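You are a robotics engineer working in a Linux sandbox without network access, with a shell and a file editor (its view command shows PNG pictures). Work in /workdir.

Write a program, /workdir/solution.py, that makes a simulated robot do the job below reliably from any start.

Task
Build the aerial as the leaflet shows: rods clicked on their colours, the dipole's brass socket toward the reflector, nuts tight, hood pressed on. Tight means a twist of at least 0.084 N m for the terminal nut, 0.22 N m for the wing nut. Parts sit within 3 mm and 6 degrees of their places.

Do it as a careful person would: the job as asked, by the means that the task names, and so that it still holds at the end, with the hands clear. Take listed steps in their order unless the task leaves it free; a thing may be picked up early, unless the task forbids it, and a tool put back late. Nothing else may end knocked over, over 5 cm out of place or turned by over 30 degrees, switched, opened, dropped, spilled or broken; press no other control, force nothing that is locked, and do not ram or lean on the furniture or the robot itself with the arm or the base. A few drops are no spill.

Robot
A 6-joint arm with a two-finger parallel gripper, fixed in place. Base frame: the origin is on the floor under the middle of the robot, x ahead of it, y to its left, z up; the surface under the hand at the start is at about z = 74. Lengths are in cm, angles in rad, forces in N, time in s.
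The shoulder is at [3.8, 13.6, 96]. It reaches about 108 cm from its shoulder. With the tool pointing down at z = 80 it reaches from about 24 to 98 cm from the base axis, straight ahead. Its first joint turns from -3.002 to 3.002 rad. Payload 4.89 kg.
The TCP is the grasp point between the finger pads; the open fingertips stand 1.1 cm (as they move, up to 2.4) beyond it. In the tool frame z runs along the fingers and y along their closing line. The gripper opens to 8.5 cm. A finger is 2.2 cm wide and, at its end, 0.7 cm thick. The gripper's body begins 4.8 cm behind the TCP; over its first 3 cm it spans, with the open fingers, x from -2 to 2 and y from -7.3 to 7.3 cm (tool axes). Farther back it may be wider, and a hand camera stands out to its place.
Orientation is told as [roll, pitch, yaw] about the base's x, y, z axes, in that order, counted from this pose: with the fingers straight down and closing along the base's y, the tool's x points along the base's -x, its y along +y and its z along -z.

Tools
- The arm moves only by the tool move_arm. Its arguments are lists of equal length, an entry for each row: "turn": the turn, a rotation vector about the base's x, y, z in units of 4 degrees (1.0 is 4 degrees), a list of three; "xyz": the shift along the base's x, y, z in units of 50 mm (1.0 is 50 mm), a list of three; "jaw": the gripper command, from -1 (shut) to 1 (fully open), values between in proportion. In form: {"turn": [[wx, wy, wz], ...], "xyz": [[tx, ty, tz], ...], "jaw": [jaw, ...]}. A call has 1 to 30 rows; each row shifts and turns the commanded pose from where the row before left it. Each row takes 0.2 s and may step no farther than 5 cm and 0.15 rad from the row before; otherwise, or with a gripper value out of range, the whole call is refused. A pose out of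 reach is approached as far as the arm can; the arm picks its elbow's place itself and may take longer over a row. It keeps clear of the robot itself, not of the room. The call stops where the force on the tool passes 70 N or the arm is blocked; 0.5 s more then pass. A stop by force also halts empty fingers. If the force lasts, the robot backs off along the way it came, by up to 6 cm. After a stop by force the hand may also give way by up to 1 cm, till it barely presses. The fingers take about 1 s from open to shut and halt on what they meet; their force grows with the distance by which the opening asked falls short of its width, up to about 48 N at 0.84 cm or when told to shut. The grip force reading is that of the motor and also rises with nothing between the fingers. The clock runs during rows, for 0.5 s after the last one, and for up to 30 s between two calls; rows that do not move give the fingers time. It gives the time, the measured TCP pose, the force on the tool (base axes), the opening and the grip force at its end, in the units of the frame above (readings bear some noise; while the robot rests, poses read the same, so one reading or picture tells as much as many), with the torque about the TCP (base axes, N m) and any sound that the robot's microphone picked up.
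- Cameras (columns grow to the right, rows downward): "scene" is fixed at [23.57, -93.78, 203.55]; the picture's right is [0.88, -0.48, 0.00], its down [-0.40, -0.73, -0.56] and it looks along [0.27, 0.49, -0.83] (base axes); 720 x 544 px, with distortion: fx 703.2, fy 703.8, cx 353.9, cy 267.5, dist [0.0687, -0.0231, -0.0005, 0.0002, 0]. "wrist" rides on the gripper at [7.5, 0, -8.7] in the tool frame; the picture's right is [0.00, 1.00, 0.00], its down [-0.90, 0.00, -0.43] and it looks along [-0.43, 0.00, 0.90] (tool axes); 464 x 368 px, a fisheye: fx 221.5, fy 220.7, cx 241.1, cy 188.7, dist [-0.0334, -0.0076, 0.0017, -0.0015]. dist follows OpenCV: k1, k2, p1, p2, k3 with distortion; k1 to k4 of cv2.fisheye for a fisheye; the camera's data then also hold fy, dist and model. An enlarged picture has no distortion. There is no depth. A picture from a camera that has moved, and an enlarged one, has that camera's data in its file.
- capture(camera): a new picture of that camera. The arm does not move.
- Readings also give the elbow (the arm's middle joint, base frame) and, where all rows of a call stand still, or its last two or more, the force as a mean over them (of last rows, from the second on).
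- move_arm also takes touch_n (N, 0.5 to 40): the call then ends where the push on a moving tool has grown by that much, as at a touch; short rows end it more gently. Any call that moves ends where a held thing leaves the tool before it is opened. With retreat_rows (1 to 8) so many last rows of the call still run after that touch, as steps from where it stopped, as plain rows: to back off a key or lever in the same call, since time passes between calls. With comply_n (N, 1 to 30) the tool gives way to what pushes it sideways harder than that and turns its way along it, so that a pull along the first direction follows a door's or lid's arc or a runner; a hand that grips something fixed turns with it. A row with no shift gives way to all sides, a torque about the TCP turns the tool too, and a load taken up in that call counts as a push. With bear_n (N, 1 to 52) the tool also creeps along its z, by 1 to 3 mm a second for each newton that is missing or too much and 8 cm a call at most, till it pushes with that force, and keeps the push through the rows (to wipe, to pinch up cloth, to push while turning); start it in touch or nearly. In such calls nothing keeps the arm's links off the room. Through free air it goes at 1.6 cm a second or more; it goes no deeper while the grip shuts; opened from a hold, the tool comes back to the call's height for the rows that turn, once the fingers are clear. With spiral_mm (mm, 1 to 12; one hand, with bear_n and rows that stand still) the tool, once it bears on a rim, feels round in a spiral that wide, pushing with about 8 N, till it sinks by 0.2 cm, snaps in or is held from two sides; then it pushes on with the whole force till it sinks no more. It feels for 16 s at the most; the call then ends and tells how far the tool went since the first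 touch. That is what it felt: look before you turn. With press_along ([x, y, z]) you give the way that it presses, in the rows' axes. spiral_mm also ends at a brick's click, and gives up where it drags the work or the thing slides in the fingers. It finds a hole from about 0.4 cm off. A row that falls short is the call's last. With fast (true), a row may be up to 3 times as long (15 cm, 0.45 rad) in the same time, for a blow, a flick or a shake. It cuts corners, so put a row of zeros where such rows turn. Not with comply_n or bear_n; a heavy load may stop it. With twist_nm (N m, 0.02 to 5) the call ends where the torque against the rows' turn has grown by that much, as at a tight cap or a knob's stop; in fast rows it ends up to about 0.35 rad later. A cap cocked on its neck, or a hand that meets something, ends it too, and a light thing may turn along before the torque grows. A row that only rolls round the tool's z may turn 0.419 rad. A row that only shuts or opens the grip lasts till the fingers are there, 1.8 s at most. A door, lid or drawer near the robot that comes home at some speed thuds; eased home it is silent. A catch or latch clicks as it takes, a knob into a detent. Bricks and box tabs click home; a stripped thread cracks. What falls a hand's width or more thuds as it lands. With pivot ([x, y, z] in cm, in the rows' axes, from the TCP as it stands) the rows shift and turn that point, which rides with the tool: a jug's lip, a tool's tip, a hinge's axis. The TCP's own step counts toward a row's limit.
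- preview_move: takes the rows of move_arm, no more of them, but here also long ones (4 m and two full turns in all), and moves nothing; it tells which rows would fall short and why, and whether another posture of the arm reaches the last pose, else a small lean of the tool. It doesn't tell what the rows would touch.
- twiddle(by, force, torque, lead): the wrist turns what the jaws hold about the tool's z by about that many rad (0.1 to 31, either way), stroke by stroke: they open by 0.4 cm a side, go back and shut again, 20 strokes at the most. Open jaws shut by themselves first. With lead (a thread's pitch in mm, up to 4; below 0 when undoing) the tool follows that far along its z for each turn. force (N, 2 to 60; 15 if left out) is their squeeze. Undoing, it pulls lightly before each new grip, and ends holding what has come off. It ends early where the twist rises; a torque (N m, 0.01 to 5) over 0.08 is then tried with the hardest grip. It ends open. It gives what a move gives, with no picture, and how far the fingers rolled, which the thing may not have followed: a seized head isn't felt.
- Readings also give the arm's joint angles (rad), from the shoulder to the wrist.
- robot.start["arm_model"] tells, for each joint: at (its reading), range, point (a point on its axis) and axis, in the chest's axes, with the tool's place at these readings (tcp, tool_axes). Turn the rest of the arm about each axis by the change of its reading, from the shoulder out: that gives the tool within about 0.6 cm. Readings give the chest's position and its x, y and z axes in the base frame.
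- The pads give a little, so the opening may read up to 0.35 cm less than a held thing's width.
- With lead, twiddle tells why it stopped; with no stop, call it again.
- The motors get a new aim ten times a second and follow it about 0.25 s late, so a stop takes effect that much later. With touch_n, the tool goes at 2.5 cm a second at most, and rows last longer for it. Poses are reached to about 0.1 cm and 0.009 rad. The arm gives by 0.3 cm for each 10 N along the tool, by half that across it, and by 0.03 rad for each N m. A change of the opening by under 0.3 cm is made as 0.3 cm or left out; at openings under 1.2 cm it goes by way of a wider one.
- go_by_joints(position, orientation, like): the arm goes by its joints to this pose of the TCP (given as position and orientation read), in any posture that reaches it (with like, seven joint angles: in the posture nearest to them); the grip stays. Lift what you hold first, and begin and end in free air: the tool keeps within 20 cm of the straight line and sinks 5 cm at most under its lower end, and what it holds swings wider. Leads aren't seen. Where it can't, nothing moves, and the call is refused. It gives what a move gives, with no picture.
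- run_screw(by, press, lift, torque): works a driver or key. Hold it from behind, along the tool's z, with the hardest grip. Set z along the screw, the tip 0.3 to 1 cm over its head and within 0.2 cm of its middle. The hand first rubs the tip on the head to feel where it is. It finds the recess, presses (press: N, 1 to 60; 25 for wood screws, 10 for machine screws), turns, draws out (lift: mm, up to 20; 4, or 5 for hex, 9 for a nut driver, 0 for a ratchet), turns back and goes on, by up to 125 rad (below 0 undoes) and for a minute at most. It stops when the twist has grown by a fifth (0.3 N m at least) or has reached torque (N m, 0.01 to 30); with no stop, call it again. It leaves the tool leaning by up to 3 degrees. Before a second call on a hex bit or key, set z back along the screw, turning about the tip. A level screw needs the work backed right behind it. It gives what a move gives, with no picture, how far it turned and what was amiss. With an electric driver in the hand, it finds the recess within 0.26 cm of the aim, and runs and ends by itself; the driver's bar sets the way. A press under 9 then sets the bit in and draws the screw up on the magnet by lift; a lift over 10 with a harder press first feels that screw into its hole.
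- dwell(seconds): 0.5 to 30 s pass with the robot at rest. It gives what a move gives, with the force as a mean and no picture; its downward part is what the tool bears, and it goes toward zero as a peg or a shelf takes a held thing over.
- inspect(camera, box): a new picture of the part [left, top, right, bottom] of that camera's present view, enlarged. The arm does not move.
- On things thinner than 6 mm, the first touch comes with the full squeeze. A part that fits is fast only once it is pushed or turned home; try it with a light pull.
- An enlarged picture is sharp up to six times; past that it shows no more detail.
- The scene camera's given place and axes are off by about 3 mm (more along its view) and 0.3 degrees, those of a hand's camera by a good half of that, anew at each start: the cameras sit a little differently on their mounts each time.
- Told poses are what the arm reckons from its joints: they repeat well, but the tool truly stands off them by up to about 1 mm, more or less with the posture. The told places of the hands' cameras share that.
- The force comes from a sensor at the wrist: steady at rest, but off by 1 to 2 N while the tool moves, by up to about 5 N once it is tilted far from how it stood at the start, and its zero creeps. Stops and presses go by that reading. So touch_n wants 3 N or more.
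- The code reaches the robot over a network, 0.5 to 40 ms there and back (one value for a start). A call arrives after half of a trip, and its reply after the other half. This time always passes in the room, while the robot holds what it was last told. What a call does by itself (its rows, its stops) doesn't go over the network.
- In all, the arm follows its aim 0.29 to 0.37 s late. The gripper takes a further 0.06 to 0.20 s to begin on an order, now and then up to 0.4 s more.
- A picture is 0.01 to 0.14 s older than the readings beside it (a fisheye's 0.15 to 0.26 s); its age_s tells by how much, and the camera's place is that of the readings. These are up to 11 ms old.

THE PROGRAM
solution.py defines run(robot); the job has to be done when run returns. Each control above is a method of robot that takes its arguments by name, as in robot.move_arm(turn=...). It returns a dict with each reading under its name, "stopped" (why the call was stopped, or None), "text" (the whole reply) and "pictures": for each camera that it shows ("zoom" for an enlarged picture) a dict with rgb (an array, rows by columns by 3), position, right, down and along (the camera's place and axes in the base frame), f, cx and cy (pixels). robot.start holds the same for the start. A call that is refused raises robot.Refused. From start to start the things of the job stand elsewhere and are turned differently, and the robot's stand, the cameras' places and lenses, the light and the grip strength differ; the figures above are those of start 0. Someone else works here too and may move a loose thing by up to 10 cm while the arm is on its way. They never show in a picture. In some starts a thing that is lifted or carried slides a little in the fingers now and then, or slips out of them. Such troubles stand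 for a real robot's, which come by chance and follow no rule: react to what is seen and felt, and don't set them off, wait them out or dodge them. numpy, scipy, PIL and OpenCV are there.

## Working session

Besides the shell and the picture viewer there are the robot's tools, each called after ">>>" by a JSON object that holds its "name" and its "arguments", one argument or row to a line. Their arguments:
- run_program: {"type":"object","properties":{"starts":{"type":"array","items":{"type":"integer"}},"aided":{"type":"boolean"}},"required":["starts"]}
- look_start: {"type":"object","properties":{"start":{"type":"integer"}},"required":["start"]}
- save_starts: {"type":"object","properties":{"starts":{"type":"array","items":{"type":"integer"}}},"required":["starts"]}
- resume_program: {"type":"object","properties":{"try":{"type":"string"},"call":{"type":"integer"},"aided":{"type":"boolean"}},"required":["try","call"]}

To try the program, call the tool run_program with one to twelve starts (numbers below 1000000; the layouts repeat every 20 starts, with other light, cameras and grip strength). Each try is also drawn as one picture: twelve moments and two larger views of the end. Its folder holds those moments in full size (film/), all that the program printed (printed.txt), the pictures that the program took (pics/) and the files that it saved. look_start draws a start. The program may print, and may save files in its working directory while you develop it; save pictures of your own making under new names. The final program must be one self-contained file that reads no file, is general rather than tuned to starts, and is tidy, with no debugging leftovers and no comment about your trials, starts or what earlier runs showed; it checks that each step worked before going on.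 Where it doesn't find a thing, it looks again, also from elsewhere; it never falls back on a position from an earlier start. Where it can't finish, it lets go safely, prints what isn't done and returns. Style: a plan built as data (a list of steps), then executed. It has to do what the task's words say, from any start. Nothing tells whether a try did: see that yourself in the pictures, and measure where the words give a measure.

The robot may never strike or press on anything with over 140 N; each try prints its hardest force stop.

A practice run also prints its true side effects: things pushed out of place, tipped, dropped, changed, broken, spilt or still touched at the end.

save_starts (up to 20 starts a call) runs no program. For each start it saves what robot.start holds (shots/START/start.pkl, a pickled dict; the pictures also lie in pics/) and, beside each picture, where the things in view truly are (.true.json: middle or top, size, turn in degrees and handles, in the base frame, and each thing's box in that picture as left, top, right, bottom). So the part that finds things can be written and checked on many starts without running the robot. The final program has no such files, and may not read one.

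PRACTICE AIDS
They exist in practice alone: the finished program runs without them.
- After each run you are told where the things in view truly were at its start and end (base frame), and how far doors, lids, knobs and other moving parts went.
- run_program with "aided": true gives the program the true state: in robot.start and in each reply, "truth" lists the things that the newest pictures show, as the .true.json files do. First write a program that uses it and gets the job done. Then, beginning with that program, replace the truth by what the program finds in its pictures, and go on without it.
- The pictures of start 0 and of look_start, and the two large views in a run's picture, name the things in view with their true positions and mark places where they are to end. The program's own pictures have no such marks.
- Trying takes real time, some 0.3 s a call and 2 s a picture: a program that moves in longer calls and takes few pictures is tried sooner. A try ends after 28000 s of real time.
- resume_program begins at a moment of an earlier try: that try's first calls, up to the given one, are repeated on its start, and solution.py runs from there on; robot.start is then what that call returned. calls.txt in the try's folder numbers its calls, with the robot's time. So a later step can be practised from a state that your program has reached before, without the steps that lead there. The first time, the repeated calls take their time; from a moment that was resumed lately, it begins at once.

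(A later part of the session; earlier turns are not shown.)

```bash
cd /workdir; grep -n "^class \|^def \|    def " src/*.py | head -220
```

```text
src/10_geometry.py:25:def unit(v):
src/10_geometry.py:30:def rot(vector):
src/10_geometry.py:34:def rotvec(matrix):
src/10_geometry.py:38:def pose(place=(0, 0, 0), axes=np.eye(3)):
src/10_geometry.py:46:def inv(T):
src/10_geometry.py:51:def carry(T, points):
src/10_geometry.py:56:def at(T, point):
src/10_geometry.py:60:def shifted(T, step):
src/10_geometry.py:64:def turned(T, vector, centre):
src/10_geometry.py:69:def swing_onto(a, b):
src/10_geometry.py:75:def gap(A, B):
src/10_geometry.py:80:def stride(A, B):
src/10_geometry.py:85:def line(A, B, step, swing):
src/10_geometry.py:93:def wrap(angle):
src/20_shapes.py:6:def box(colour, xs, ys, zs, bevel=0.0, frame=pose()):
src/20_shapes.py:11:def tube(colour, start, end, radius):
src/20_shapes.py:18:def both(size):
src/20_shapes.py:22:def spread(half, spacing, ends=False):
src/20_shapes.py:28:def ring(radius, spacing, least):
src/20_shapes.py:34:def rim(centre, radius):
src/20_shapes.py:39:def stripe(middle, along, half, normal):
src/20_shapes.py:44:def globe(n):
src/20_shapes.py:53:def solid_skin(solid, spacing, ends):
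src/20_shapes.py:72:def solid_edges(solid, spacing):
src/20_shapes.py:90:class Shape:
src/20_shapes.py:93:    def __init__(self, solids, marks=(), spacing=0.5):
src/20_shapes.py:109:    def bare(self, samples, margin):
src/20_shapes.py:118:    def distances(self, points):
src/20_shapes.py:127:    def spans(self, eye, rays, which=slice(None), slack=0.0):
src/20_shapes.py:143:    def hides(self, points, eye, own=None):
src/20_shapes.py:152:    def shown(self):
src/20_shapes.py:159:def saddle(colour, length):
src/20_shapes.py:164:def rod_shape(colour, length):
src/20_shapes.py:170:def dipole_shape():
src/20_shapes.py:179:def jig_shape():
src/20_shapes.py:192:def batten_shape(length):
src/30_arm.py:6:def fingertip(opening):
src/30_arm.py:11:class Setback(Exception):
src/30_arm.py:15:class Arm:
src/30_arm.py:18:    def __init__(self, robot, room):
src/30_arm.py:24:    def note(self, reply):
src/30_arm.py:32:    def rows(self, poses):
src/30_arm.py:38:    def move(self, *goals, step=4.5, swing=0.14, rest=0, loaded=False, **options):
src/30_arm.py:59:    def travel(self, goal):
src/30_arm.py:76:    def check_load(self):
src/30_arm.py:87:    def asked(self):
src/30_arm.py:91:    def back_off(self, path):
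src/30_arm.py:98:    def halted(self, path, yields):
src/30_arm.py:105:    def reckon(self):
src/30_arm.py:114:    def set_jaws(self, opening, rows=2):
src/30_arm.py:119:    def spread(self):
src/30_arm.py:127:    def dwell(self, seconds=0.5):
src/30_arm.py:130:    def roll(self, tool=None):
src/30_arm.py:134:    def roll_by(self, angle, swing=0.41, **options):
src/40_motion.py:3:class Linkage:
src/40_motion.py:6:    def __init__(self, start):
src/40_motion.py:17:    def solve(self, T):
src/40_motion.py:40:    def sweep(self, A, B):
src/40_motion.py:56:    def posed(self, q):
src/40_motion.py:64:    def detour(self, A, B, arm_share, hand_share):
src/40_motion.py:74:    def balls(self, places):
src/40_motion.py:82:    def own_gap(self, tools, balls):
src/40_motion.py:100:def hand_balls(opening):
src/40_motion.py:115:class Thing:
src/40_motion.py:118:    def __init__(self, name, kind=None):
src/40_motion.py:124:    def guesses(self):
src/40_motion.py:127:    def lose(self):
src/40_motion.py:132:    def possible(self, places):
src/40_motion.py:136:    def middle(self):
src/40_motion.py:139:    def distance(self, points, within, T=None):
src/40_motion.py:154:class Room:
src/40_motion.py:159:    def __init__(self, linkage, things):
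src/40_motion.py:163:    def others(self, *skip):
src/40_motion.py:166:    def inland(self, points):
src/40_motion.py:170:    def may_hold(self, thing, points):
src/40_motion.py:180:    def buried(self, thing, points):
src/40_motion.py:186:    def seat_of(self, part):
src/40_motion.py:189:    def off_site(self, points):
src/40_motion.py:194:    def clearance(self, points, radii=0.0, skip=(), bench=True):
src/40_motion.py:213:    def hand_gap(self, tools, opening, skip=(), bench=True):
src/40_motion.py:217:    def arm_gap(self, tools):
src/40_motion.py:224:    def gap(self, tools, opening, load=None):
src/40_motion.py:232:    def passable(self, path, opening, load, margin):
src/40_motion.py:244:    def raised(self, T, height, opening, load):
src/40_motion.py:254:    def roomier(self, T, opening, load):
src/40_motion.py:261:    def route(self, A, B, opening, load=None, margin=2.0):
src/50_pictures.py:28:def colour_bins(rgb, gains):
src/50_pictures.py:35:def colour_density(gains, scatter, *shades, n=100000):
src/50_pictures.py:46:def densities(*gains):
src/50_pictures.py:53:def hand_shape(opening):
src/50_pictures.py:61:def camera_of(picture):
src/50_pictures.py:65:class View:
src/50_pictures.py:68:    def __init__(self, picture, tool, opening):
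src/50_pictures.py:75:    def adjust(self, correction, gains):
src/50_pictures.py:82:    def project(self, points):
src/50_pictures.py:87:    def cells(self, pixels):
src/50_pictures.py:95:    def grid(self):
src/50_pictures.py:99:    def floor(self, height=0.0):
src/50_pictures.py:104:    def layer(self, shape, T):
src/50_pictures.py:121:    def expect(self, things):
src/50_pictures.py:131:class Evidence:
src/50_pictures.py:134:    def __init__(self, view, shape, known):
src/50_pictures.py:149:    def weigh(self, poses, some=slice(None)):
src/50_pictures.py:168:    def spots(self):
src/55_fitting.py:11:def rests_of(kind):
src/55_fitting.py:19:def laid(shape, middles, axes, lifts=0.0):
src/55_fitting.py:26:def lowest(shape, poses):
src/55_fitting.py:30:class Search:
src/55_fitting.py:33:    def __init__(self, thing, views, known, dice):
src/55_fitting.py:38:    def weigh(self, poses, samples=None):
src/55_fitting.py:44:    def score(self, poses, samples=None):
src/55_fitting.py:55:    def quality(self, T):
src/55_fitting.py:60:    def seeds(self, allowed, count):
src/55_fitting.py:78:    def offspring(self, poses, stride):
src/55_fitting.py:99:    def distinct(self, poses, scores, count, apart):
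src/55_fitting.py:109:    def run(self, allowed, guesses=(), count=8000):
src/55_fitting.py:123:def contour(shape, T, view, depth):
src/55_fitting.py:147:def common_shift(strength, normals, weights, reach):
src/55_fitting.py:157:def edge_offsets(view, pixels, normals, weights, reach):
src/55_fitting.py:174:def nudged(T, step, centre):
src/55_fitting.py:178:def edge_equations(shape, T, view, depth, reach):
src/55_fitting.py:192:def fit_edges(shape, T, views, known, freedom, reach=0.35, axes=np.eye(3)):
src/55_fitting.py:211:def fit_mount(jig, views, known, gains):
src/55_fitting.py:232:def reds_at(view, places):
src/55_fitting.py:238:def knurl_lead(T, views):
src/55_fitting.py:251:def hollow_lead(T, views):
src/55_fitting.py:263:def plain_lead(T, views):
src/55_fitting.py:271:def stud_lead(T, views):
src/55_fitting.py:282:def overturned(thing, T):
src/60_eyes.py:7:def greenish(rgb):
src/60_eyes.py:13:def green_plan(picture):
src/60_eyes.py:24:def bench_in(pictures):
src/60_eyes.py:59:class Eyes:
src/60_eyes.py:62:    def __init__(self, robot, arm, room):
src/60_eyes.py:69:    def known(self, *skip):
src/60_eyes.py:72:    def view(self, target, radius):
src/60_eyes.py:85:    def stances(self, target, sights, yaws, tilts, distances, banks=(0,)):
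src/60_eyes.py:96:    def find_bench(self):
src/60_eyes.py:107:    def look(self, target, radius, tools, costs, floor):
src/60_eyes.py:117:    def overview(self, yaw):
src/60_eyes.py:129:    def site_views(self):
src/60_eyes.py:141:    def begin(self):
src/60_eyes.py:153:    def survey(self, of_site):
src/60_eyes.py:157:    def search(self, thing, views):
src/60_eyes.py:160:    def gone(self, thing, views):
src/60_eyes.py:164:    def identify(self, views):
src/60_eyes.py:184:    def aligned(self, thing, T, views):
src/60_eyes.py:192:    def off_centre(view):
src/60_eyes.py:198:    def correct(self, correction, views):
src/60_eyes.py:203:    def calibrate(self, earlier):
src/60_eyes.py:222:    def viewpoints(self, thing, yaw):
src/60_eyes.py:237:    def follow(self, things, views):
src/60_eyes.py:244:    def study(self, thing, yaw=0.0):
src/60_eyes.py:269:    def settled(self, thing, T, edges, views):
src/60_eyes.py:278:    def rivals(self, thing, T, search, views):
src/60_eyes.py:289:    def locate(self, thing):
src/60_eyes.py:299:    def still_there(self, thing):
src/60_eyes.py:307:    def measures_true(self, thing):
src/60_eyes.py:314:    def in_hand(self, thing, hold):
src/60_eyes.py:323:    def focus(self, thing, T):
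src/60_eyes.py:329:    def right_way_round(thing, T, search, views):
src/65_planning.py:14:def flat_pinch(axis, xs, ys, zs, cost=0.0):
src/65_planning.py:20:def tube_pinches(x, z, ys, ways, cost):
src/65_planning.py:26:def pinches_of(kind):
src/65_planning.py:46:def pinch_grips(shape, pinch):
src/65_planning.py:76:def grips_of(kind):
src/65_planning.py:81:def rough_grips(thing):
src/65_planning.py:99:def twins(kind, T):
src/65_planning.py:105:def spare(width):
src/65_planning.py:110:def tightness(gaps, least):
src/65_planning.py:115:def by_width(widths, function):
src/65_planning.py:123:def headroom(tools, widths):
src/65_planning.py:125:    def lowest_ball(which, width):
src/65_planning.py:132:def lean_cost(tools):
src/65_planning.py:137:def bench_cost(T, grips):
src/65_planning.py:146:def landings_of(kind):
src/65_planning.py:153:def landing_cost(kind, landing, grips):
src/65_planning.py:158:def righting_grips(kind, landing):
src/65_planning.py:169:class Planner:
src/65_planning.py:172:    def __init__(self, room):
src/65_planning.py:176:    def reach_cost(self, tools):
src/65_planning.py:183:    def pick_cost(self, tools):
src/65_planning.py:188:    def room_cost(self, tools, widths, thing):
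src/65_planning.py:196:    def shortlist(self, costs, count):
src/65_planning.py:201:    def reachable(self, thing):
src/65_planning.py:210:    def ways_out(self, thing, count=700):
src/65_planning.py:231:    def along(start, way, rise):
src/65_planning.py:236:    def clear_way(self, tool, opening, ways, skip):
src/65_planning.py:246:    def way_in(self, tool, width):
src/65_planning.py:252:    def complete(self, thing, tools, grips, target_for, limit=np.inf):
src/65_planning.py:271:    def to_seat(self, thing, seat, lenient):
src/65_planning.py:286:        def best_seat(load, width, start):
src/65_planning.py:292:    def to_bench(self, thing, limit=np.inf):
src/65_planning.py:306:    def anyhow(self, thing):
src/65_planning.py:313:    def spot_for(self, load, tool, width):
src/65_planning.py:319:    def spots(self, thing, landing):
src/65_planning.py:341:    def best_spot(self, poses, costs, load, width, start):
src/65_planning.py:353:    def to_open(self, thing):
src/65_planning.py:369:    def by_the_end(self, rod):
src/65_planning.py:375:    def sweep(self, thing, rod, move):
src/65_planning.py:392:        def roomy(path):
src/65_planning.py:404:    def in_the_way(self, thing):
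src/70_handling.py:7:class Hands:
src/70_handling.py:10:    def __init__(self, arm, eyes, planner):
src/70_handling.py:14:    def pick(self, thing, move):
src/70_handling.py:39:    def tool_for(self, T, height=0.0):
src/70_handling.py:43:    def load_height(self):
src/70_handling.py:46:    def hover(self, T, height):
src/70_handling.py:53:    def let_go(self, T=None):
src/70_handling.py:62:    def put_down(self, T):
src/70_handling.py:68:    def free(self):
src/70_handling.py:80:    def rake(self, thing):
src/70_handling.py:100:    def snatch(self, thing):
src/70_handling.py:108:    def drag(self, thing):
src/70_handling.py:122:    def dislodge(self, thing):
src/70_handling.py:130:    def put_aside(self, thing, limit=FAIR_COST, depth=0):
src/70_handling.py:142:    def fetch(self, thing, seat):
src/80_building.py:28:class Builder:
src/80_building.py:31:    def __init__(self, robot):
src/80_building.py:39:    def find(self, jig):
```

```bash
cd /workdir; cat src/10_geometry.py | head -24; cat src/30_arm.py; sed -n 100,271p src/40_motion.py
```

```text
"""Builds the aerial of the leaflet from parts that lie scattered on the bench.

Lengths are in cm, angles in rad, forces in N. A pose is a 4 x 4 matrix in the robot's base frame.
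"""
import bisect
import copy
import functools
import itertools
from collections import deque, namedtuple

import cv2
import numpy as np
from scipy.ndimage import gaussian_filter, maximum_filter1d
from scipy.spatial import ConvexHull
from scipy.spatial.distance import cdist
from scipy.spatial.transform import Rotation

# ---------------------------------------------------------------- geometry

X, Y, Z = np.eye(3)
TOOL_DOWN = np.diag([-1.0, 1.0, -1.0])
BENCH_Z = 74.0


# ---------------------------------------------------------------- the arm

FULL_OPENING = 8.53


def fingertip(opening):
    """How far the fingertips stand beyond the TCP at an opening."""
    return np.sqrt(5.715 ** 2 - (opening / 2 - 0.52) ** 2) - 3.275


class Setback(Exception):
    """Something did not go as planned; the step may be tried anew."""


class Arm:
    """Moves the tool and keeps track of its commanded pose (aim), its measured pose (tool) and its load."""

    def __init__(self, robot, room):
        self.robot, self.room = robot, room
        self.jaw, self.load, self.gripped, self.heard = 1.0, None, 0.0, ""
        self.note(robot.start)
        self.aim, self.trust = self.tool, 4

    def note(self, reply):
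        self.reply = reply
        self.tool = pose(reply["position"], Rotation.from_euler("xyz", reply["orientation"]).as_matrix() @ TOOL_DOWN)
        self.opening = reply["opening"]
        self.force = np.array(reply["wrist_force"], float)
        self.torque = np.array(reply["moment"], float)
        self.heard += str(reply.get("heard", ""))

    def rows(self, poses):
        before = np.concatenate([self.aim[None], poses[:-1]])
        turns = rotvec(poses[:, :3, :3] @ np.swapaxes(before[:, :3, :3], 1, 2))
        return dict(turn=(turns / np.radians(4)).tolist(), xyz=((poses - before)[:, :3, 3] / 5).tolist(),
                    jaw=[self.jaw] * len(poses))

    def move(self, *goals, step=4.5, swing=0.14, rest=0, loaded=False, **options):
        """Goes through the goals in straight lines; tells whether it got to the last."""
        poses = np.concatenate([line(a, b, step, swing) for a, b in zip((self.aim,) + goals, goals)]
                               + [goals[-1][None]] * rest)
        yields = "comply_n" in options or "bear_n" in options
        for first in range(0, len(poses), 30):
            part = poses[first:first + 30]
            self.note(self.robot.move_arm(**self.rows(part), **options))
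            if "out of reach" in self.reply["text"]:
                self.back_off(np.concatenate([self.aim[None], part]))
                raise Setback("the arm does not reach there")
            if self.reply["stopped"]:
                self.halted(np.concatenate([self.aim[None], part]), yields)
                return False
            self.aim = part[-1]
        if yields:
            self.aim, self.trust = self.tool, 0
        elif not loaded:
            self.reckon()
        return True

    def travel(self, goal):
        """Goes to a pose by a free way, and comes to rest there."""
        for _ in range(3):
            width = self.opening if self.load else max(self.opening, self.asked())
            paths = (self.room.route(self.aim, goal, width, self.load, margin) for margin in (2.0, 0.9))
            path = next((path for path in paths if path is not None), None)
            if path is None:
                self.move(self.room.roomier(self.aim, width, self.load), step=1.5, touch_n=10)
                raise Setback("there is no free way")
            arrived = self.move(*path, step=4.9, swing=0.149, rest=2)
            self.check_load()
            if arrived:
                return
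            if not self.load:
                break
        raise Setback("the arm was stopped on its way")

    def check_load(self):
        """Makes sure that what was gripped is still between the fingers, and in the same way."""
        if self.load and (self.reply["stopped"] or self.opening < self.gripped - 0.2):
            self.dwell()
        if self.load and self.opening < self.gripped - 0.2:
            thing, self.gripped = self.load.thing, self.opening
            if self.opening > self.asked() + 0.25:
                raise Setback("the %s has turned in the fingers" % thing.name)
            thing.pose = self.load = None
            raise Setback("the %s slipped out of the fingers" % thing.name)

    def asked(self):
        """The opening that the fingers have been told to take."""
        return (self.jaw + 1) * FULL_OPENING / 2

    def back_off(self, path):
        """Goes back a little along a path on which the arm has stuck, and shuns that pose from now on."""
        self.room.shunned.append(self.tool)
        self.aim, earlier = self.tool, path[max(stride(path, self.tool).argmin() - 2, 0)]
        self.note(self.robot.move_arm(**self.rows(np.concatenate([line(self.aim, earlier, 4.5, 0.14), earlier[None]]))))
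        self.aim, self.trust = self.tool, 0

    def halted(self, path, yields):
        """After a stop the commanded pose lies on the path, as far along as the tool got."""
        fine = np.concatenate([path[:1]] + [line(a, b, 0.02, 0.004) for a, b in zip(path, path[1:])])
        off = np.linalg.norm((fine - self.tool)[:, :3] * [5, 5, 5, 1], axis=(1, 2))
        on_path = not yields and off.min() < 0.25
        self.aim, self.trust = (fine[off.argmin()], min(self.trust, 3)) if on_path else (self.tool, 0)

    def reckon(self):
        """In free air the tool stands at its aim on average, so each arrival corrects the aim a little."""
        distance, angle = gap(self.aim, self.tool)
        self.trust = 0 if distance > 0.25 or angle > 0.03 else self.trust
        share = max(1 / (self.trust + 1), 0.12)
        turn = rot(share * rotvec(self.tool[:3, :3] @ self.aim[:3, :3].T))
        self.aim = pose((self.aim + share * (self.tool - self.aim))[:3, 3], turn @ self.aim[:3, :3])
        self.trust += 1

    def set_jaws(self, opening, rows=2):
        self.jaw = float(np.clip(2 * opening / FULL_OPENING - 1, -1, 1))
        self.move(self.aim, rest=rows - 1, loaded=True)
        return self.opening

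    def spread(self):
        """Has the fingers open wide during the next move, after rising to where there is room for that."""
        lifts = shifted(self.aim, np.array([0, 2, 4, 7, 11])[:, None] * Z)
        roomy = np.argmax(self.room.hand_gap(lifts, FULL_OPENING) > 1.0) if self.jaw < 1 else 0
        if roomy:
            self.travel(lifts[roomy])
        self.jaw = 1.0

    def dwell(self, seconds=0.5):
        self.note(self.robot.dwell(seconds=seconds))

    def roll(self, tool=None):
        """The reading of the arm's last joint, as it is or at a tool pose."""
        return self.room.linkage.solve(self.aim if tool is None else tool)[0][5]

    def roll_by(self, angle, swing=0.41, **options):
        """Turns the tool about its own z, which drives a nut in if the angle is above zero."""
        return self.move(*(self.aim @ pose(axes=rot(share * angle * Z)) for share in (0.5, 1)), swing=swing, **options)


def hand_balls(opening):
    """Rows of place and radius, in the tool's frame, of points and balls that cover the hand."""
    tip, y = fingertip(opening), opening / 2
    knee = np.array([5.5 + 0.13 * y, -6.3 - 0.55 * y])
    side = [(x, y + dy, tip - dz, 0) for x in np.linspace(-1.1, 1.1, 5) for dy in (0, 0.7) for dz in (0, 0.5, 1, 1.6, 2.3, 3, 3.8)]
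    side += [(x, y + 0.9, tip - dz, 0.4) for x in both(0.4) for dz in (1.05, 1.8, 2.6, 3.4)]
    side += [(x, y + dy, tip - dz, 0.75) for x in both(0.7) for dy, dz in ((0.8, 4.5), (1.7, 4.7), (2.5, 5.1))]
    side += [(x, *p, 0.85) for x in both(0.6) for p in np.linspace((y + 2.5, tip - 5.1), knee, 5)[1:]]
    side += [(x, *p, 0.8) for x in both(1.2) for p in np.linspace((y + 0.8, tip - 4.5), (1.3, -7.7), 5)[1:]]
    side += [(0, 2.3, -8.3, 2.0), (0, 1.2, -6.8, 2.0), (-4.2, 1.2, -9.2, 1.35), (-4.2, 1.2, -11.2, 1.35)]
    middle = [(0, 0, z, 4.2) for z in (-13.5, -17, -20.5)] + [(*(2.9 * n[:2]), -10.8, 1.0) for n in ring(1, 9, 12)]
    middle += [(*CAMERA, 2.15), (5.3, 0, -11.4, 1.0)]
    return np.concatenate([side, np.array(side) * [1, -1, 1, 1], middle])


class Thing:
    """A thing on the bench: its kind, its pose (None while unknown) and whether it is built in."""

    def __init__(self, name, kind=None):
        self.name, self.kind = name, kind or name
        self.shape = SHAPES[self.kind]
        self.pose, self.built = None, False
        self.missed = []

    def guesses(self):
        return [] if self.pose is None else [self.pose]

    def lose(self):
        """Notes that the thing is not to be found where it was thought to be."""
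        self.missed.append(self.middle())
        self.pose = None

    def possible(self, places):
        """Which places are not among those where a close look found nothing."""
        return np.all([np.linalg.norm(places - miss, axis=-1) > 3 for miss in self.missed] + [np.ones(len(places))], 0)

    def middle(self):
        return at(self.pose, self.shape.middle)

    def distance(self, points, within, T=None):
        """Distances of points from the thing, cut off at within."""
        local = carry(inv(self.pose if T is None else T), points)
        within = np.broadcast_to(np.asarray(within, float), len(local))
        near = np.flatnonzero(np.maximum.reduce([*np.maximum(self.shape.low - local, local - self.shape.high).T]) < within)
        result = within.copy()
        for first in range(0, len(near), 4000):
            some = near[first:first + 4000]
            result[some] = np.minimum(self.shape.distances(local[some]).min(0), within[some])
        return result


Load = namedtuple("Load", "thing hold")


class Room:
    """The things on the bench, the room that they leave for the arm, and the tool poses at which it has been stuck."""

    FAR = 3.0

    def __init__(self, linkage, things):
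        self.linkage, self.things = linkage, things
        self.bench, self.shunned = Thing("bench"), []

    def others(self, *skip):
        return [t for t in self.things.values() if t.pose is not None and t not in skip]

    def inland(self, points):
        """How far inside the bench's outline points lie."""
        return (BENCH_HALF - np.abs(carry(inv(self.bench.pose), points)[..., :2])).min(-1)

    def may_hold(self, thing, points):
        """Where a thing's middle may be: over the bench, clear of wall and leaflet, and high only if it is on the aerial."""
        leaflet, fit = self.things["leaflet"], self.inland(points) > -2
        fit &= carry(inv(self.bench.pose), points)[..., 1] < BENCH_HALF[1] - 4
        if leaflet.pose is not None:
            fit &= (np.abs(carry(inv(leaflet.pose), points)[..., :2]) > leaflet.shape.high[:2] + 1.0).any(-1)
        if thing.name in SEATS and self.things["jig"].pose is not None:
            fit &= (points[..., 2] < BENCH_Z + 5) | (self.off_site(points) < 0)
        return fit & ~self.buried(thing, points)

    def buried(self, thing, points):
        """Where a nut's middle would be inside another thing, whose shaded sides may pass for it."""
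        if not thing.kind.endswith("nut") or not len(points):
            return np.zeros(len(points), bool)
        return self.clearance(points[:, None], 0.0, (thing,), bench=False) < -0.15

    def seat_of(self, part):
        return self.things["jig"].pose @ pose(SEATS[part.name])

    def off_site(self, points):
        """How far points lie outside the part of the bench that the finished aerial covers."""
        x, y, _ = np.moveaxis(carry(inv(self.things["jig"].pose), points), -1, 0)
        return np.maximum(np.abs(x - 10) - 21, np.abs(y) - (10.5 - 0.13 * x))

    def clearance(self, points, radii=0.0, skip=(), bench=True):
        """The least gap, for each set of balls, to the bench, the things on it and the walls round it.

        The leaflet gets a berth that widens toward its top, where hand and arm pass at speed.
        """
        flat = points.reshape(-1, 3)
        radii = np.broadcast_to(radii, points.shape[:-1]).ravel()
        gaps = np.minimum(flat[:, 2] - BENCH_Z - radii, self.FAR) if bench else np.full(len(flat), self.FAR)
        reach = radii.max() + 2 * self.FAR
        low, high = np.array([(column.min() - reach, column.max() + reach) for column in flat.T]).T
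        for thing in self.others(*skip):
            corners = carry(thing.pose, thing.shape.hull)
            if (corners.min(0) < high).all() and (corners.max(0) > low).all():
                berth = radii + np.clip(0.12 * (flat[:, 2] - BENCH_Z - 2), 0, 2.5) if thing.kind == "leaflet" else radii
                gaps = np.minimum(gaps, thing.distance(flat, berth + self.FAR) - berth)
        along, back, _ = carry(inv(self.bench.pose), flat).T
        gaps = np.minimum(gaps, np.minimum(BENCH_HALF[0] + 5 - np.abs(along), BENCH_HALF[1] - back) - radii)
        return gaps.reshape(points.shape[:-1]).min(-1)

    def hand_gap(self, tools, opening, skip=(), bench=True):
        balls = hand_balls(opening)
        return self.clearance(carry(tools, balls[:, :3]), balls[:, 3], skip, bench)

    def arm_gap(self, tools):
        """The links' least gap to the room and to the robot itself; it shrinks, too, toward what is out of reach."""
        _, slack, places = self.linkage.solve(tools)
        balls = self.linkage.balls(places)
        gaps = [14 * slack - 0.3, self.linkage.own_gap(tools, balls), self.clearance(balls, ARM_RADIUS)]
        return np.minimum.reduce(gaps + [0.3 * stride(tools, T) for T in self.shunned])

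    def gap(self, tools, opening, load=None):
        """The least gap of arm, hand and load at each tool pose."""
        skip = (load.thing,) if load else ()
        gaps = np.minimum(self.arm_gap(tools), self.hand_gap(tools, opening, skip))
        if load:
            gaps = np.minimum(gaps, self.clearance(carry(tools @ load.hold, load.thing.shape.outline), 0.0, skip))
        return gaps

    def passable(self, path, opening, load, margin):
        """Whether a path keeps the margin; near its ends it may be as tight as they are."""
        fine = np.concatenate([path[:1]] + [line(a, b, 1.2, 0.1) for a, b in zip(path, path[1:])])
        slack = self.linkage.solve(fine)[1]
        if slack.min() < min(slack[0] - 0.01, 0.08):
            return False
        gaps = self.gap(fine, opening, load)
        level = shifted(fine, -fine[:, 2:3, 3] * Z)
        run = np.r_[0, np.cumsum(stride(level[1:], level[:-1]))]
        first, last = np.minimum(gaps[[0, -1]] - 0.15, 0.25)
        return bool((gaps >= np.minimum(margin, np.minimum(first + 0.3 * run, last + 0.3 * (run[-1] - run))))[1:].all())

    def raised(self, T, height, opening, load):
        """T lifted till hand and load are that high above the bench, and drawn in or out where the reach ends."""
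        balls = hand_balls(opening)
        lowest = (carry(T, balls[:, :3])[:, 2] - balls[:, 3]).min()
        if load:
            lowest = min(lowest, carry(T @ load.hold, load.thing.shape.hull)[:, 2].min())
        inward = unit((self.linkage.base - T[:3, 3]) * [1, 1, 0])
        tries = shifted(T, max(BENCH_Z + height - lowest, 0) * Z + np.array([0, 2, -2, 4, -4, 7, -7, 11, 16, 22])[:, None] * inward)
        return tries[np.argmax(np.minimum(self.arm_gap(tries), 2.1))]

    def roomier(self, T, opening, load):
        """The pose with most room that a short, straight and rising step from T leads to."""
        slopes = [0 * Z, *0.6 * ring(1, 9, 6), *2.5 * ring(1, 9, 12)]
        ends = shifted(T, np.array([0 * Z] + [length * unit(Z + d) for length in (5, 11) for d in slopes]))
        gaps = [self.gap(line(T, end, 1.0, 1), opening, load) for end in ends]
        return ends[np.argmax([4 * min(way.min(), gaps[0][0]) + way[-1] for way in gaps])]

    def route(self, A, B, opening, load=None, margin=2.0):
        """A free path from A to B, as low and direct as may be; None if there is none."""
        for height, *shares in [(0,), (5,), (11,), (16,), *itertools.product((16, 5, 26), (0, 0.5, 1), (1, 0))]:
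            a, b = (self.raised(T, height, opening, load) for T in (A, B))
            legs = [line(A, a, 4.2, 1)] if gap(A, a)[0] > 0.01 else []
            legs += [self.linkage.detour(a, b, *shares) if shares else self.linkage.sweep(a, b)]
            legs += [line(b, B, 4.2, 1)] if gap(b, B)[0] > 0.01 else []
            path = np.concatenate([A[None]] + legs)
            if self.passable(path, opening, load, margin):
                return path[1:]
        return None
```

```bash
cd /workdir; sed -n 1,45p src/65_planning.py; sed -n 165,414p src/65_planning.py
```

```text
# ---------------------------------------------------------------- grips and moves

Pinch = namedtuple("Pinch", "frame half cost skew", defaults=[0.0])
Grips = namedtuple("Grips", "tool width cost")
Move = namedtuple("Move", "hold width way_in way_out target rough", defaults=[False])

PAD = 1.1
SPARE = 1.0
DROP = 0.15
LEAST_TIPS = {"nut": 0.72}
SWEEPS = 6000


def flat_pinch(axis, xs, ys, zs, cost=0.0):
    """A block of a thing that the pads may squeeze along an axis."""
    spans, axes = np.array([xs, ys, zs], float), rot(swing_onto(Y, axis))
    return [Pinch(pose(spans.mean(1), axes), np.abs((spans[:, 1] - spans[:, 0]) / 2 @ axes), cost)]


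def tube_pinches(x, z, ys, ways, cost):
    """Ways to squeeze a tube that runs along y, on either side of the thing's middle."""
    return [Pinch(pose((x, s * np.mean(ys), z), rot(angle * Y) @ rot(np.pi / 2 * Z)), np.array([np.ptp(ys) / 2, 0.3, 0.05]), cost)
            for s in both(1) for angle in np.arange(ways) * np.pi / ways]


def pinches_of(kind):
    if kind.endswith("rod"):
        return (flat_pinch(X, both(1.0), both(1.1), (0.1, 1.65)) + flat_pinch(Y, both(0.85), both(1.26), (-1.05, 1.65))
                + flat_pinch(Z, both(0.85), both(1.1), (-1.2, 1.8), 0.3) + tube_pinches(0, 1.2, (1.5, 6.2), 2, 0.8))
    return {
        "reflector": flat_pinch(X, both(0.9), both(11.8), (0.05, 0.75)) + flat_pinch(Z, both(0.85), both(11.8), (0, 0.8), 0.3)
        + flat_pinch(Y, both(0.8), both(1.26), (-1.1, -0.1), 0.3),
        "wing nut": flat_pinch(Y, both(0.2), both(0.69), (0.05, 0.75)) + flat_pinch(X, both(1.85), both(0.18), (1.2, 1.3), 0.3)
        + [flat_pinch(Z, both(0.05), both(0.15), (0, 1.66), 0.5)[0]._replace(skew=0.7)],
        "dipole": flat_pinch(X, both(2.1), both(3.5), (0.1, 1.45)) + flat_pinch(Y, both(1.9), both(3.7), (0.1, 1.45), 0.4)
        + [p for ys in ((-9, -4), (4, 9)) for p in flat_pinch(X, both(1.8), ys, (0.85, 0.95), 0.3)]
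        + [p for x in both(1.5) for p in tube_pinches(x, 0.9, (4, 9), 6, 0.8)],
        "balun": flat_pinch(X, both(0.9), both(0.45), (0.3, 1.1)) + flat_pinch(Y, both(0.7), both(0.65), (0.3, 1.1))
        + flat_pinch(X, both(1.2), both(2.8), (0, 0.16), 1.0) + flat_pinch(Y, both(1.1), both(2.9), (0, 0.16), 1.0),
        "nut": flat_pinch(Y, both(0.15), both(0.66), (0.05, 1.65)) + flat_pinch(Z, both(0.45), both(0.45), (0, 1.7), 0.6),
        "hood": flat_pinch(X, both(2.1), both(3.6), (0.9, 2.8)) + flat_pinch(Y, both(2.0), both(3.7), (0.9, 2.8), 0.3)
        + flat_pinch(Z, both(2.0), both(3.6), (0, 2.9), 0.8),
    }[kind]


    best = [np.flatnonzero(sides == side)[costs[sides == side].argmin()] for side in (False, True)]
    return [(grips.tool[i], grips.width[i], costs[i]) for i in best if np.isfinite(costs[i])]


class Planner:
    """Chooses how to grip a thing, how to get it out, and where to put it down if it can't go straight to its seat."""

    def __init__(self, room):
        self.room, self.misses, self.dead_ends = room, [], []
        self.dice = np.random.default_rng(2)

    def reach_cost(self, tools):
        """The cost of the arm's posture at each tool pose and a little above it."""
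        angles, slack, _ = self.room.linkage.solve(tools)
        slack = np.minimum(slack, self.room.linkage.solve(shifted(tools, 5 * Z))[1])
        costs = 0.02 * angles[:, 5] ** 2 + 0.3 * (1 - np.sin(angles[:, 4])) + 4 * np.maximum(0.3 - slack, 0)
        return np.where(slack > 0.17, costs, np.inf)

    def pick_cost(self, tools):
        """The cost of the arm's posture, and more where a grip has failed before. One that keeps failing is mostly left out."""
        failures = sum(stride(tools, T) < 5 for T in self.misses)
        return self.reach_cost(tools) + np.where(failures > self.dice.geometric(0.5), np.inf, 0.8 * failures)

    def room_cost(self, tools, widths, thing):
        """The cost of the gaps that open hands and the arm keep at these tool poses."""
        skip = (thing,)
        gaps = by_width(widths, lambda which, width: np.minimum(
            self.room.hand_gap(tools[which], spare(width), skip, bench=False),
            self.room.hand_gap(tools[which], width, skip, bench=False)))
        return tightness(gaps, 0.13) + tightness(self.room.arm_gap(tools) - 1.0, 0.2)

    def shortlist(self, costs, count):
        """The cheapest entries and a sample of the dearer ones."""
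        finite = np.flatnonzero(np.isfinite(costs))
        return finite[np.argsort(costs[finite] - 0.25 * self.dice.gumbel(size=len(finite)))[:count]]

    def reachable(self, thing):
        """The grips that the arm can bring to a thing without touching the bench, with the thing's pose for each."""
        grips = grips_of(thing.kind)
        poses = twins(thing.kind, thing.pose)[:6 if thing.kind == "nut" else 1]
        costs = np.array([grips.cost + bench_cost(T, grips) for T in poses])
        which, index = np.nonzero(np.isfinite(costs))
        tools = poses[which] @ grips.tool[index]
        return tools, Grips(grips.tool[index], grips.width[index], costs[which, index] + self.pick_cost(tools))

    def ways_out(self, thing, count=700):
        """Lists of poses that get a thing clear, so that it can rise freely after the last; short ones come first."""
        T, dice, found = thing.pose, self.dice, []
        ways = [[shifted(T, 3 * unit(Z + d))] for d in [0 * Z, *0.6 * ring(1, 9, 12)]]
        if gap(T, self.room.seat_of(thing))[0] < 1:
            return ways[:1]
        for length in np.linspace(1, 20 ** 0.5, count) ** 2:
            lifted = shifted(T, dice.uniform(0.55, 1.8) * Z)
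            direction = rot(dice.choice([0, np.pi, *dice.uniform(-np.pi, np.pi, 4)]) * Z) @ unit(T[:3, 1] * [1, 1, 0])
            yaw = dice.choice([0, dice.uniform(-1, 1)]) * min(length / 5, 0.9)
            ways.append([lifted, shifted(turned(lifted, yaw * Z, thing.middle()), length * direction)])
        for way in ways:
            poses = self.along(T, way, 10)
            gaps = self.room.clearance(carry(poses, thing.shape.outline), 0.0, (thing,))
            if (gaps >= np.clip(0.15 * stride(poses, T) - 0.3, min(gaps[0], 0) - 0.1, 0.4)).all():
                found.append(way)
            if len(found) >= 14:
                break
        return found

    @staticmethod
    def along(start, way, rise):
        """Closely spaced poses from a start along a way, and straight up from its end."""
        stops = [start, *way, shifted(way[-1], rise * Z)]
        return np.concatenate([start[None]] + [line(a, b, 0.7, 0.06) for a, b in zip(stops, stops[1:])])

    def clear_way(self, tool, opening, ways, skip):
        """The first of these lists of tool poses that the hand can follow and rise from; None if none."""
        for way in ways:
            tools = self.along(tool, way, 3)
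            gaps = np.minimum(self.room.hand_gap(tools, opening, skip), self.room.arm_gap(tools) - 0.8)
            least, aloft = np.clip(gaps[0] - 0.3, 0.02, 0.25), shifted(way[-1], np.arange(4, 11)[:, None] * Z)
            if gaps[1:].min() >= least and self.room.hand_gap(aloft, opening, skip).min() >= least:
                return way
        return None

    def way_in(self, tool, width):
        """Where the open hand starts from to get to a grip, or goes to when it leaves it."""
        ways = [[shifted(tool, length * unit(share * Z - (1 - share) * tool[:3, 2]))]
                for length in (3.5, 7, 12) for share in (0, 0.5, 1)]
        return self.clear_way(tool, spare(width), ways, ())

    def complete(self, thing, tools, grips, target_for, limit=np.inf):
        """The cheapest of these grips for which there are ways in and out and a target."""
        some = self.shortlist(np.where(grips.cost < limit, grips.cost, np.inf), 1500)
        if not len(some):
            return None
        costs = grips.cost[some] + self.room_cost(tools[some], grips.width[some], thing)
        costs[costs > limit] = np.inf
        ranked = [i for i in np.r_[np.argsort(costs)[:8], self.shortlist(costs, 50)] if np.isfinite(costs[i])]
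        ways = self.ways_out(thing) if ranked else []
        for i in some[ranked] if ways else []:
            load, width = Load(thing, inv(grips.tool[i])), grips.width[i]
            way_in = self.way_in(tools[i], width)
            carried = (way @ inv(thing.pose) @ tools[i] for way in ways)
            way_out = None if way_in is None else self.clear_way(tools[i], width, carried, (thing,))
            target = None if way_out is None else target_for(load, width, way_out[-1])
            if target is not None:
                return Move(load.hold, width, [way_in[0], tools[i]], list(way_out), target)
        return None

    def to_seat(self, thing, seat, lenient):
        """A move that takes a thing to its seat, in an upright hand near its middle unless lenient; None if there is none."""
        tools, grips = self.reachable(thing)
        offsets, turned_on = np.hypot(*grips.tool[:, :2, 3].T), thing.kind.endswith("nut")
        plain = (grips.tool[:, 2, 2] < -0.9999) & (offsets < (0.25 if turned_on else 3.0))
        costs = np.where(plain, 0, 1.5 + lean_cost(grips.tool) if lenient and not turned_on else np.inf)
        grips = grips._replace(cost=grips.cost + costs + offsets * (4 if turned_on else 0.15))
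        suited = grips.tool[:, 2, 3] - fingertip(grips.width) > LEAST_TIPS.get(thing.kind, -9)
        keep = self.shortlist(np.where(suited, grips.cost, np.inf), 60 if thing.kind == "nut" else 400)
        tools, grips = tools[keep], Grips(*(column[keep] for column in grips))
        if not len(keep):
            return None
        seats = twins(thing.kind, seat)
        costs = np.array([self.reach_cost(T @ grips.tool) + self.room_cost(T @ grips.tool, grips.width, thing) for T in seats])

        def best_seat(load, width, start):
            i = np.abs(grips.tool - inv(load.hold)).sum((1, 2)).argmin()
            T = seats[costs[:, i].argmin()]
            return T if self.room.route(start, shifted(T @ grips.tool[i], 3 * Z), width, load) is not None else None
        return self.complete(thing, tools, grips._replace(cost=grips.cost + costs.min(0)), best_seat)

    def to_bench(self, thing, limit=np.inf):
        """A move that puts a thing on a bare spot, as nearly upright as a grip within the limit of cost allows; else None."""
        tools, grips = self.reachable(thing)
        self.dead_ends.append((thing, thing.pose))
        ups = landings_of(thing.kind)[:, 2, 2]
        all_costs = np.array([grips.cost + landing_cost(thing.kind, i, grips) for i in range(len(ups))])
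        for landing in np.argsort(all_costs.min(1, initial=9) - 2 * ups - 20 * np.digitize(ups, (-0.8, 0.8))):
            costs = all_costs[landing]
            spots = functools.cache(lambda: self.spots(thing, landing))
            move = self.complete(thing, tools, grips._replace(cost=costs), lambda *held: self.best_spot(*spots(), *held), limit)
            if move is not None:
                return move
        return self.to_bench(thing) if limit < np.inf else None

    def anyhow(self, thing):
        """A move that gets a thing out in a rough grip; None if there is none."""
        tools, grips = rough_grips(thing)
        costs = grips.cost + self.pick_cost(tools) + self.room_cost(tools, 0.3 * grips.width, thing)
        move = self.complete(thing, tools, grips._replace(cost=costs), lambda *held: thing.pose)
        return move and move._replace(rough=True)

    def spot_for(self, load, tool, width):
        """A bare spot for what the hand holds, with the landing that is nearest to how it hangs; None if there is none."""
        load.thing.pose = tool @ load.hold
        landing = np.argmax(landings_of(load.thing.kind)[:, 2] @ load.thing.pose[2, :3])
        return self.best_spot(*self.spots(load.thing, landing), load, width, tool)

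    def spots(self, thing, landing):
        """Poses on the bench for a landing, and their costs: cheap is what is roomy, near by, new and handy for the next grip."""
        room, base, shape = self.room, self.room.linkage.base, thing.shape
        places = carry(room.bench.pose, [(x, y, 0) for x in spread(BENCH_HALF[0], 3) for y in spread(BENCH_HALF[1], 3)])
        radii = np.linalg.norm((places - base)[:, :2], axis=1)
        places = places[(radii > 34) & (radii < 90) & (room.inland(places) > 7)]
        axes = rot(spread(np.pi, np.pi / 6)[:, None] * Z) @ landings_of(thing.kind)[landing]
        poses = laid(shape, np.repeat(places, len(axes), 0), np.tile(axes, (len(places), 1, 1)))
        marks = carry(poses, shape.middle + np.linspace(-1, 1, 9)[:, None] * shape.high[1] * Y).reshape(-1, 3)
        free = np.min([t.distance(marks, 12) for t in room.others(thing)] + [room.off_site(marks), room.inland(marks)], 0)
        free = free.reshape(-1, 9).min(-1) - np.linalg.norm((shape.high - shape.low)[::2]) / 2
        middles = at(poses, shape.middle)
        costs = 20 * tightness(free, 0.7) + 0.012 * np.linalg.norm(middles - thing.middle(), axis=1)
        costs += np.square((np.linalg.norm((middles - base)[:, :2], axis=1) - 56) / 35)
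        for earlier in [twins(thing.kind, T) for which, T in self.dead_ends if which is thing]:
            costs += 4 * (stride(poses, earlier[:, None]).min(0) < 16)
        some = self.shortlist(costs, 700)
        poses, costs = poses[some], costs[some]
        onward = [cost + self.reach_cost(poses @ tool) + 6 * self.room_cost(poses @ tool, np.full(len(some), width), thing)
                  for tool, width, cost in righting_grips(thing.kind, landing) if len(some)]
        return poses, costs + (np.minimum(np.min(onward, 0), 9) if onward else 0)

    def best_spot(self, poses, costs, load, width, start):
        tools = poses @ inv(load.hold)
        costs = costs + self.reach_cost(tools)
        some = self.shortlist(costs, 150)
        if not len(some):
            return None
        costs = costs[some] + 6 * self.room_cost(tools[some], np.full(len(some), width), load.thing)
        for i in some[np.argsort(costs)[:min(np.isfinite(costs).sum(), 4)]]:
            if self.room.route(start, shifted(tools[i], 2 * Z), width, load) is not None:
                return poses[i]
        return None

    def to_open(self, thing):
        """Tool poses between which the shut fingers, set on top of a thing, drag it into the open; None if there are none."""
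        room, skip = self.room, (thing,)
        skin = carry(thing.pose, thing.shape.skin[:, :3])
        top = skin[skin[:, 2] > skin[:, 2].max() - 0.05].mean(0)
        starts = pose(top + fingertip(0) * Z, rot(spread(np.pi, np.pi / 6)[:, None] * Z) @ TOOL_DOWN)
        steps, outline = 3 * ring(1, 9, 24), carry(thing.pose, thing.shape.outline)
        gaps = room.clearance(outline + np.linspace(0, steps, 7)[..., None, :], 0.0, skip, bench=False)
        gains = np.where((gaps.min(0) > gaps[0] - 0.1) & (room.inland(top + steps) > 5), gaps[-1] - gaps[0], 0)
        for step in steps[np.argsort(-gains)[:np.sum(gains > 0.5)]]:
            paths = shifted(starts, np.linspace(0 * step, step, 4)[:, None])
            costs = self.reach_cost(starts) + tightness(room.hand_gap(paths, 0, skip).min(0), 0.15) + tightness(room.arm_gap(starts), 1.2)
            if np.isfinite(costs.min()):
                return paths[[0, -1], costs.argmin()]
        return None

    def by_the_end(self, rod):
        """A move that takes a rod as near to one of its ends as may be; None if there is none."""
        tools, grips = self.reachable(rod)
        costs = grips.cost + 3 * lean_cost(tools) - 0.5 * np.abs(at(grips.tool, 1.5 * Z)[:, 1])
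        return self.complete(rod, tools, grips._replace(cost=costs), lambda *held: rod.pose)

    def sweep(self, thing, rod, move):
        """Three poses of a rod taken by a move, in which its far end slips behind a thing and sweeps it into the open; or None."""
        room, shape, skip, load, width = self.room, rod.shape, (thing, rod), Load(rod, move.hold), move.width
        along = load.hold[:3, 1] * np.sign(load.hold[:3, 1] @ load.hold[:3, 3])
        across = unit(np.cross(Z, along))
        tip = pose(at(load.hold, 1.2 * Z) + shape.high[1] * along, np.c_[across, along, np.cross(across, along)])
        outline = carry(thing.pose, thing.shape.outline)
        foot = np.r_[thing.middle()[:2], outline[:, 2].min()]
        ranges = np.array([both(np.pi), (0, 0.3), both(0.5), (3, 12), (0.3, 2.5), (0.55, 1.2)])
        yaw, pitch, roll, length, overlap, height = self.dice.uniform(*ranges.T, (SWEEPS, 6)).T[..., None]
        axes = rot(yaw * Z) @ rot(-pitch * X)
        ways = axes[..., 0] * self.dice.choice(both(1), (SWEEPS, 1))
        behind = foot + ways * ((ways @ (outline - foot).T).min(-1, keepdims=True) - 0.7)
        tools = pose(behind + overlap * axes[..., 1] + height * Z, axes @ rot(roll * Y)) @ inv(tip)
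        above = foot + length * ways + BOOM_TOP * Z
        free = np.min([t.distance(above, 6) for t in room.others(*skip)] + [room.inland(above) - 8], 0)

        def roomy(path):
            return (room.clearance(carry(path @ load.hold, shape.outline), 0.0, skip).min() > 0.15
                    and np.minimum(room.hand_gap(path, width, skip), room.arm_gap(path)).min() > 0.4)

        for i in self.shortlist(np.where(free > 1, (height - 0.8 * overlap + 0.1 * length)[:, 0] - free, np.inf), SWEEPS):
            gaps = room.clearance(outline + np.linspace(0, length[i], 13)[:, None] * ways[i], 0.0, skip, bench=False)
            stops = shifted(tools[i], [length[i] * ways[i], 0 * Z, -9 * axes[i, :, 1]])
            if (gaps.min() > min(gaps[0], 0) - 0.1 and roomy(stops) and roomy(self.along(stops[0], stops[1:], 8))
                    and room.route(move.way_out[-1], shifted(stops[-1], Z), width, load) is not None):
                return stops[::-1] @ load.hold
        return None

    def in_the_way(self, thing):
        """A loose part whose removal would let a thing be moved; None if there is none."""
        near = [t for t in self.room.others(thing) if not t.built and t.kind not in FLAT]
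        outline = carry(thing.pose, thing.shape.outline)
        near = sorted((t for t in near if t.distance(outline, 9).min() < 8), key=lambda t: t.distance(outline, 9).min())[:3]
        for group in [[t] for t in near] + [near] * (len(near) > 1):
            rest = copy.copy(self.room)
            rest.things = {name: t for name, t in self.room.things.items() if t not in group}
            if Planner(rest).to_bench(thing) is not None:
                return group[0]
        return None
```

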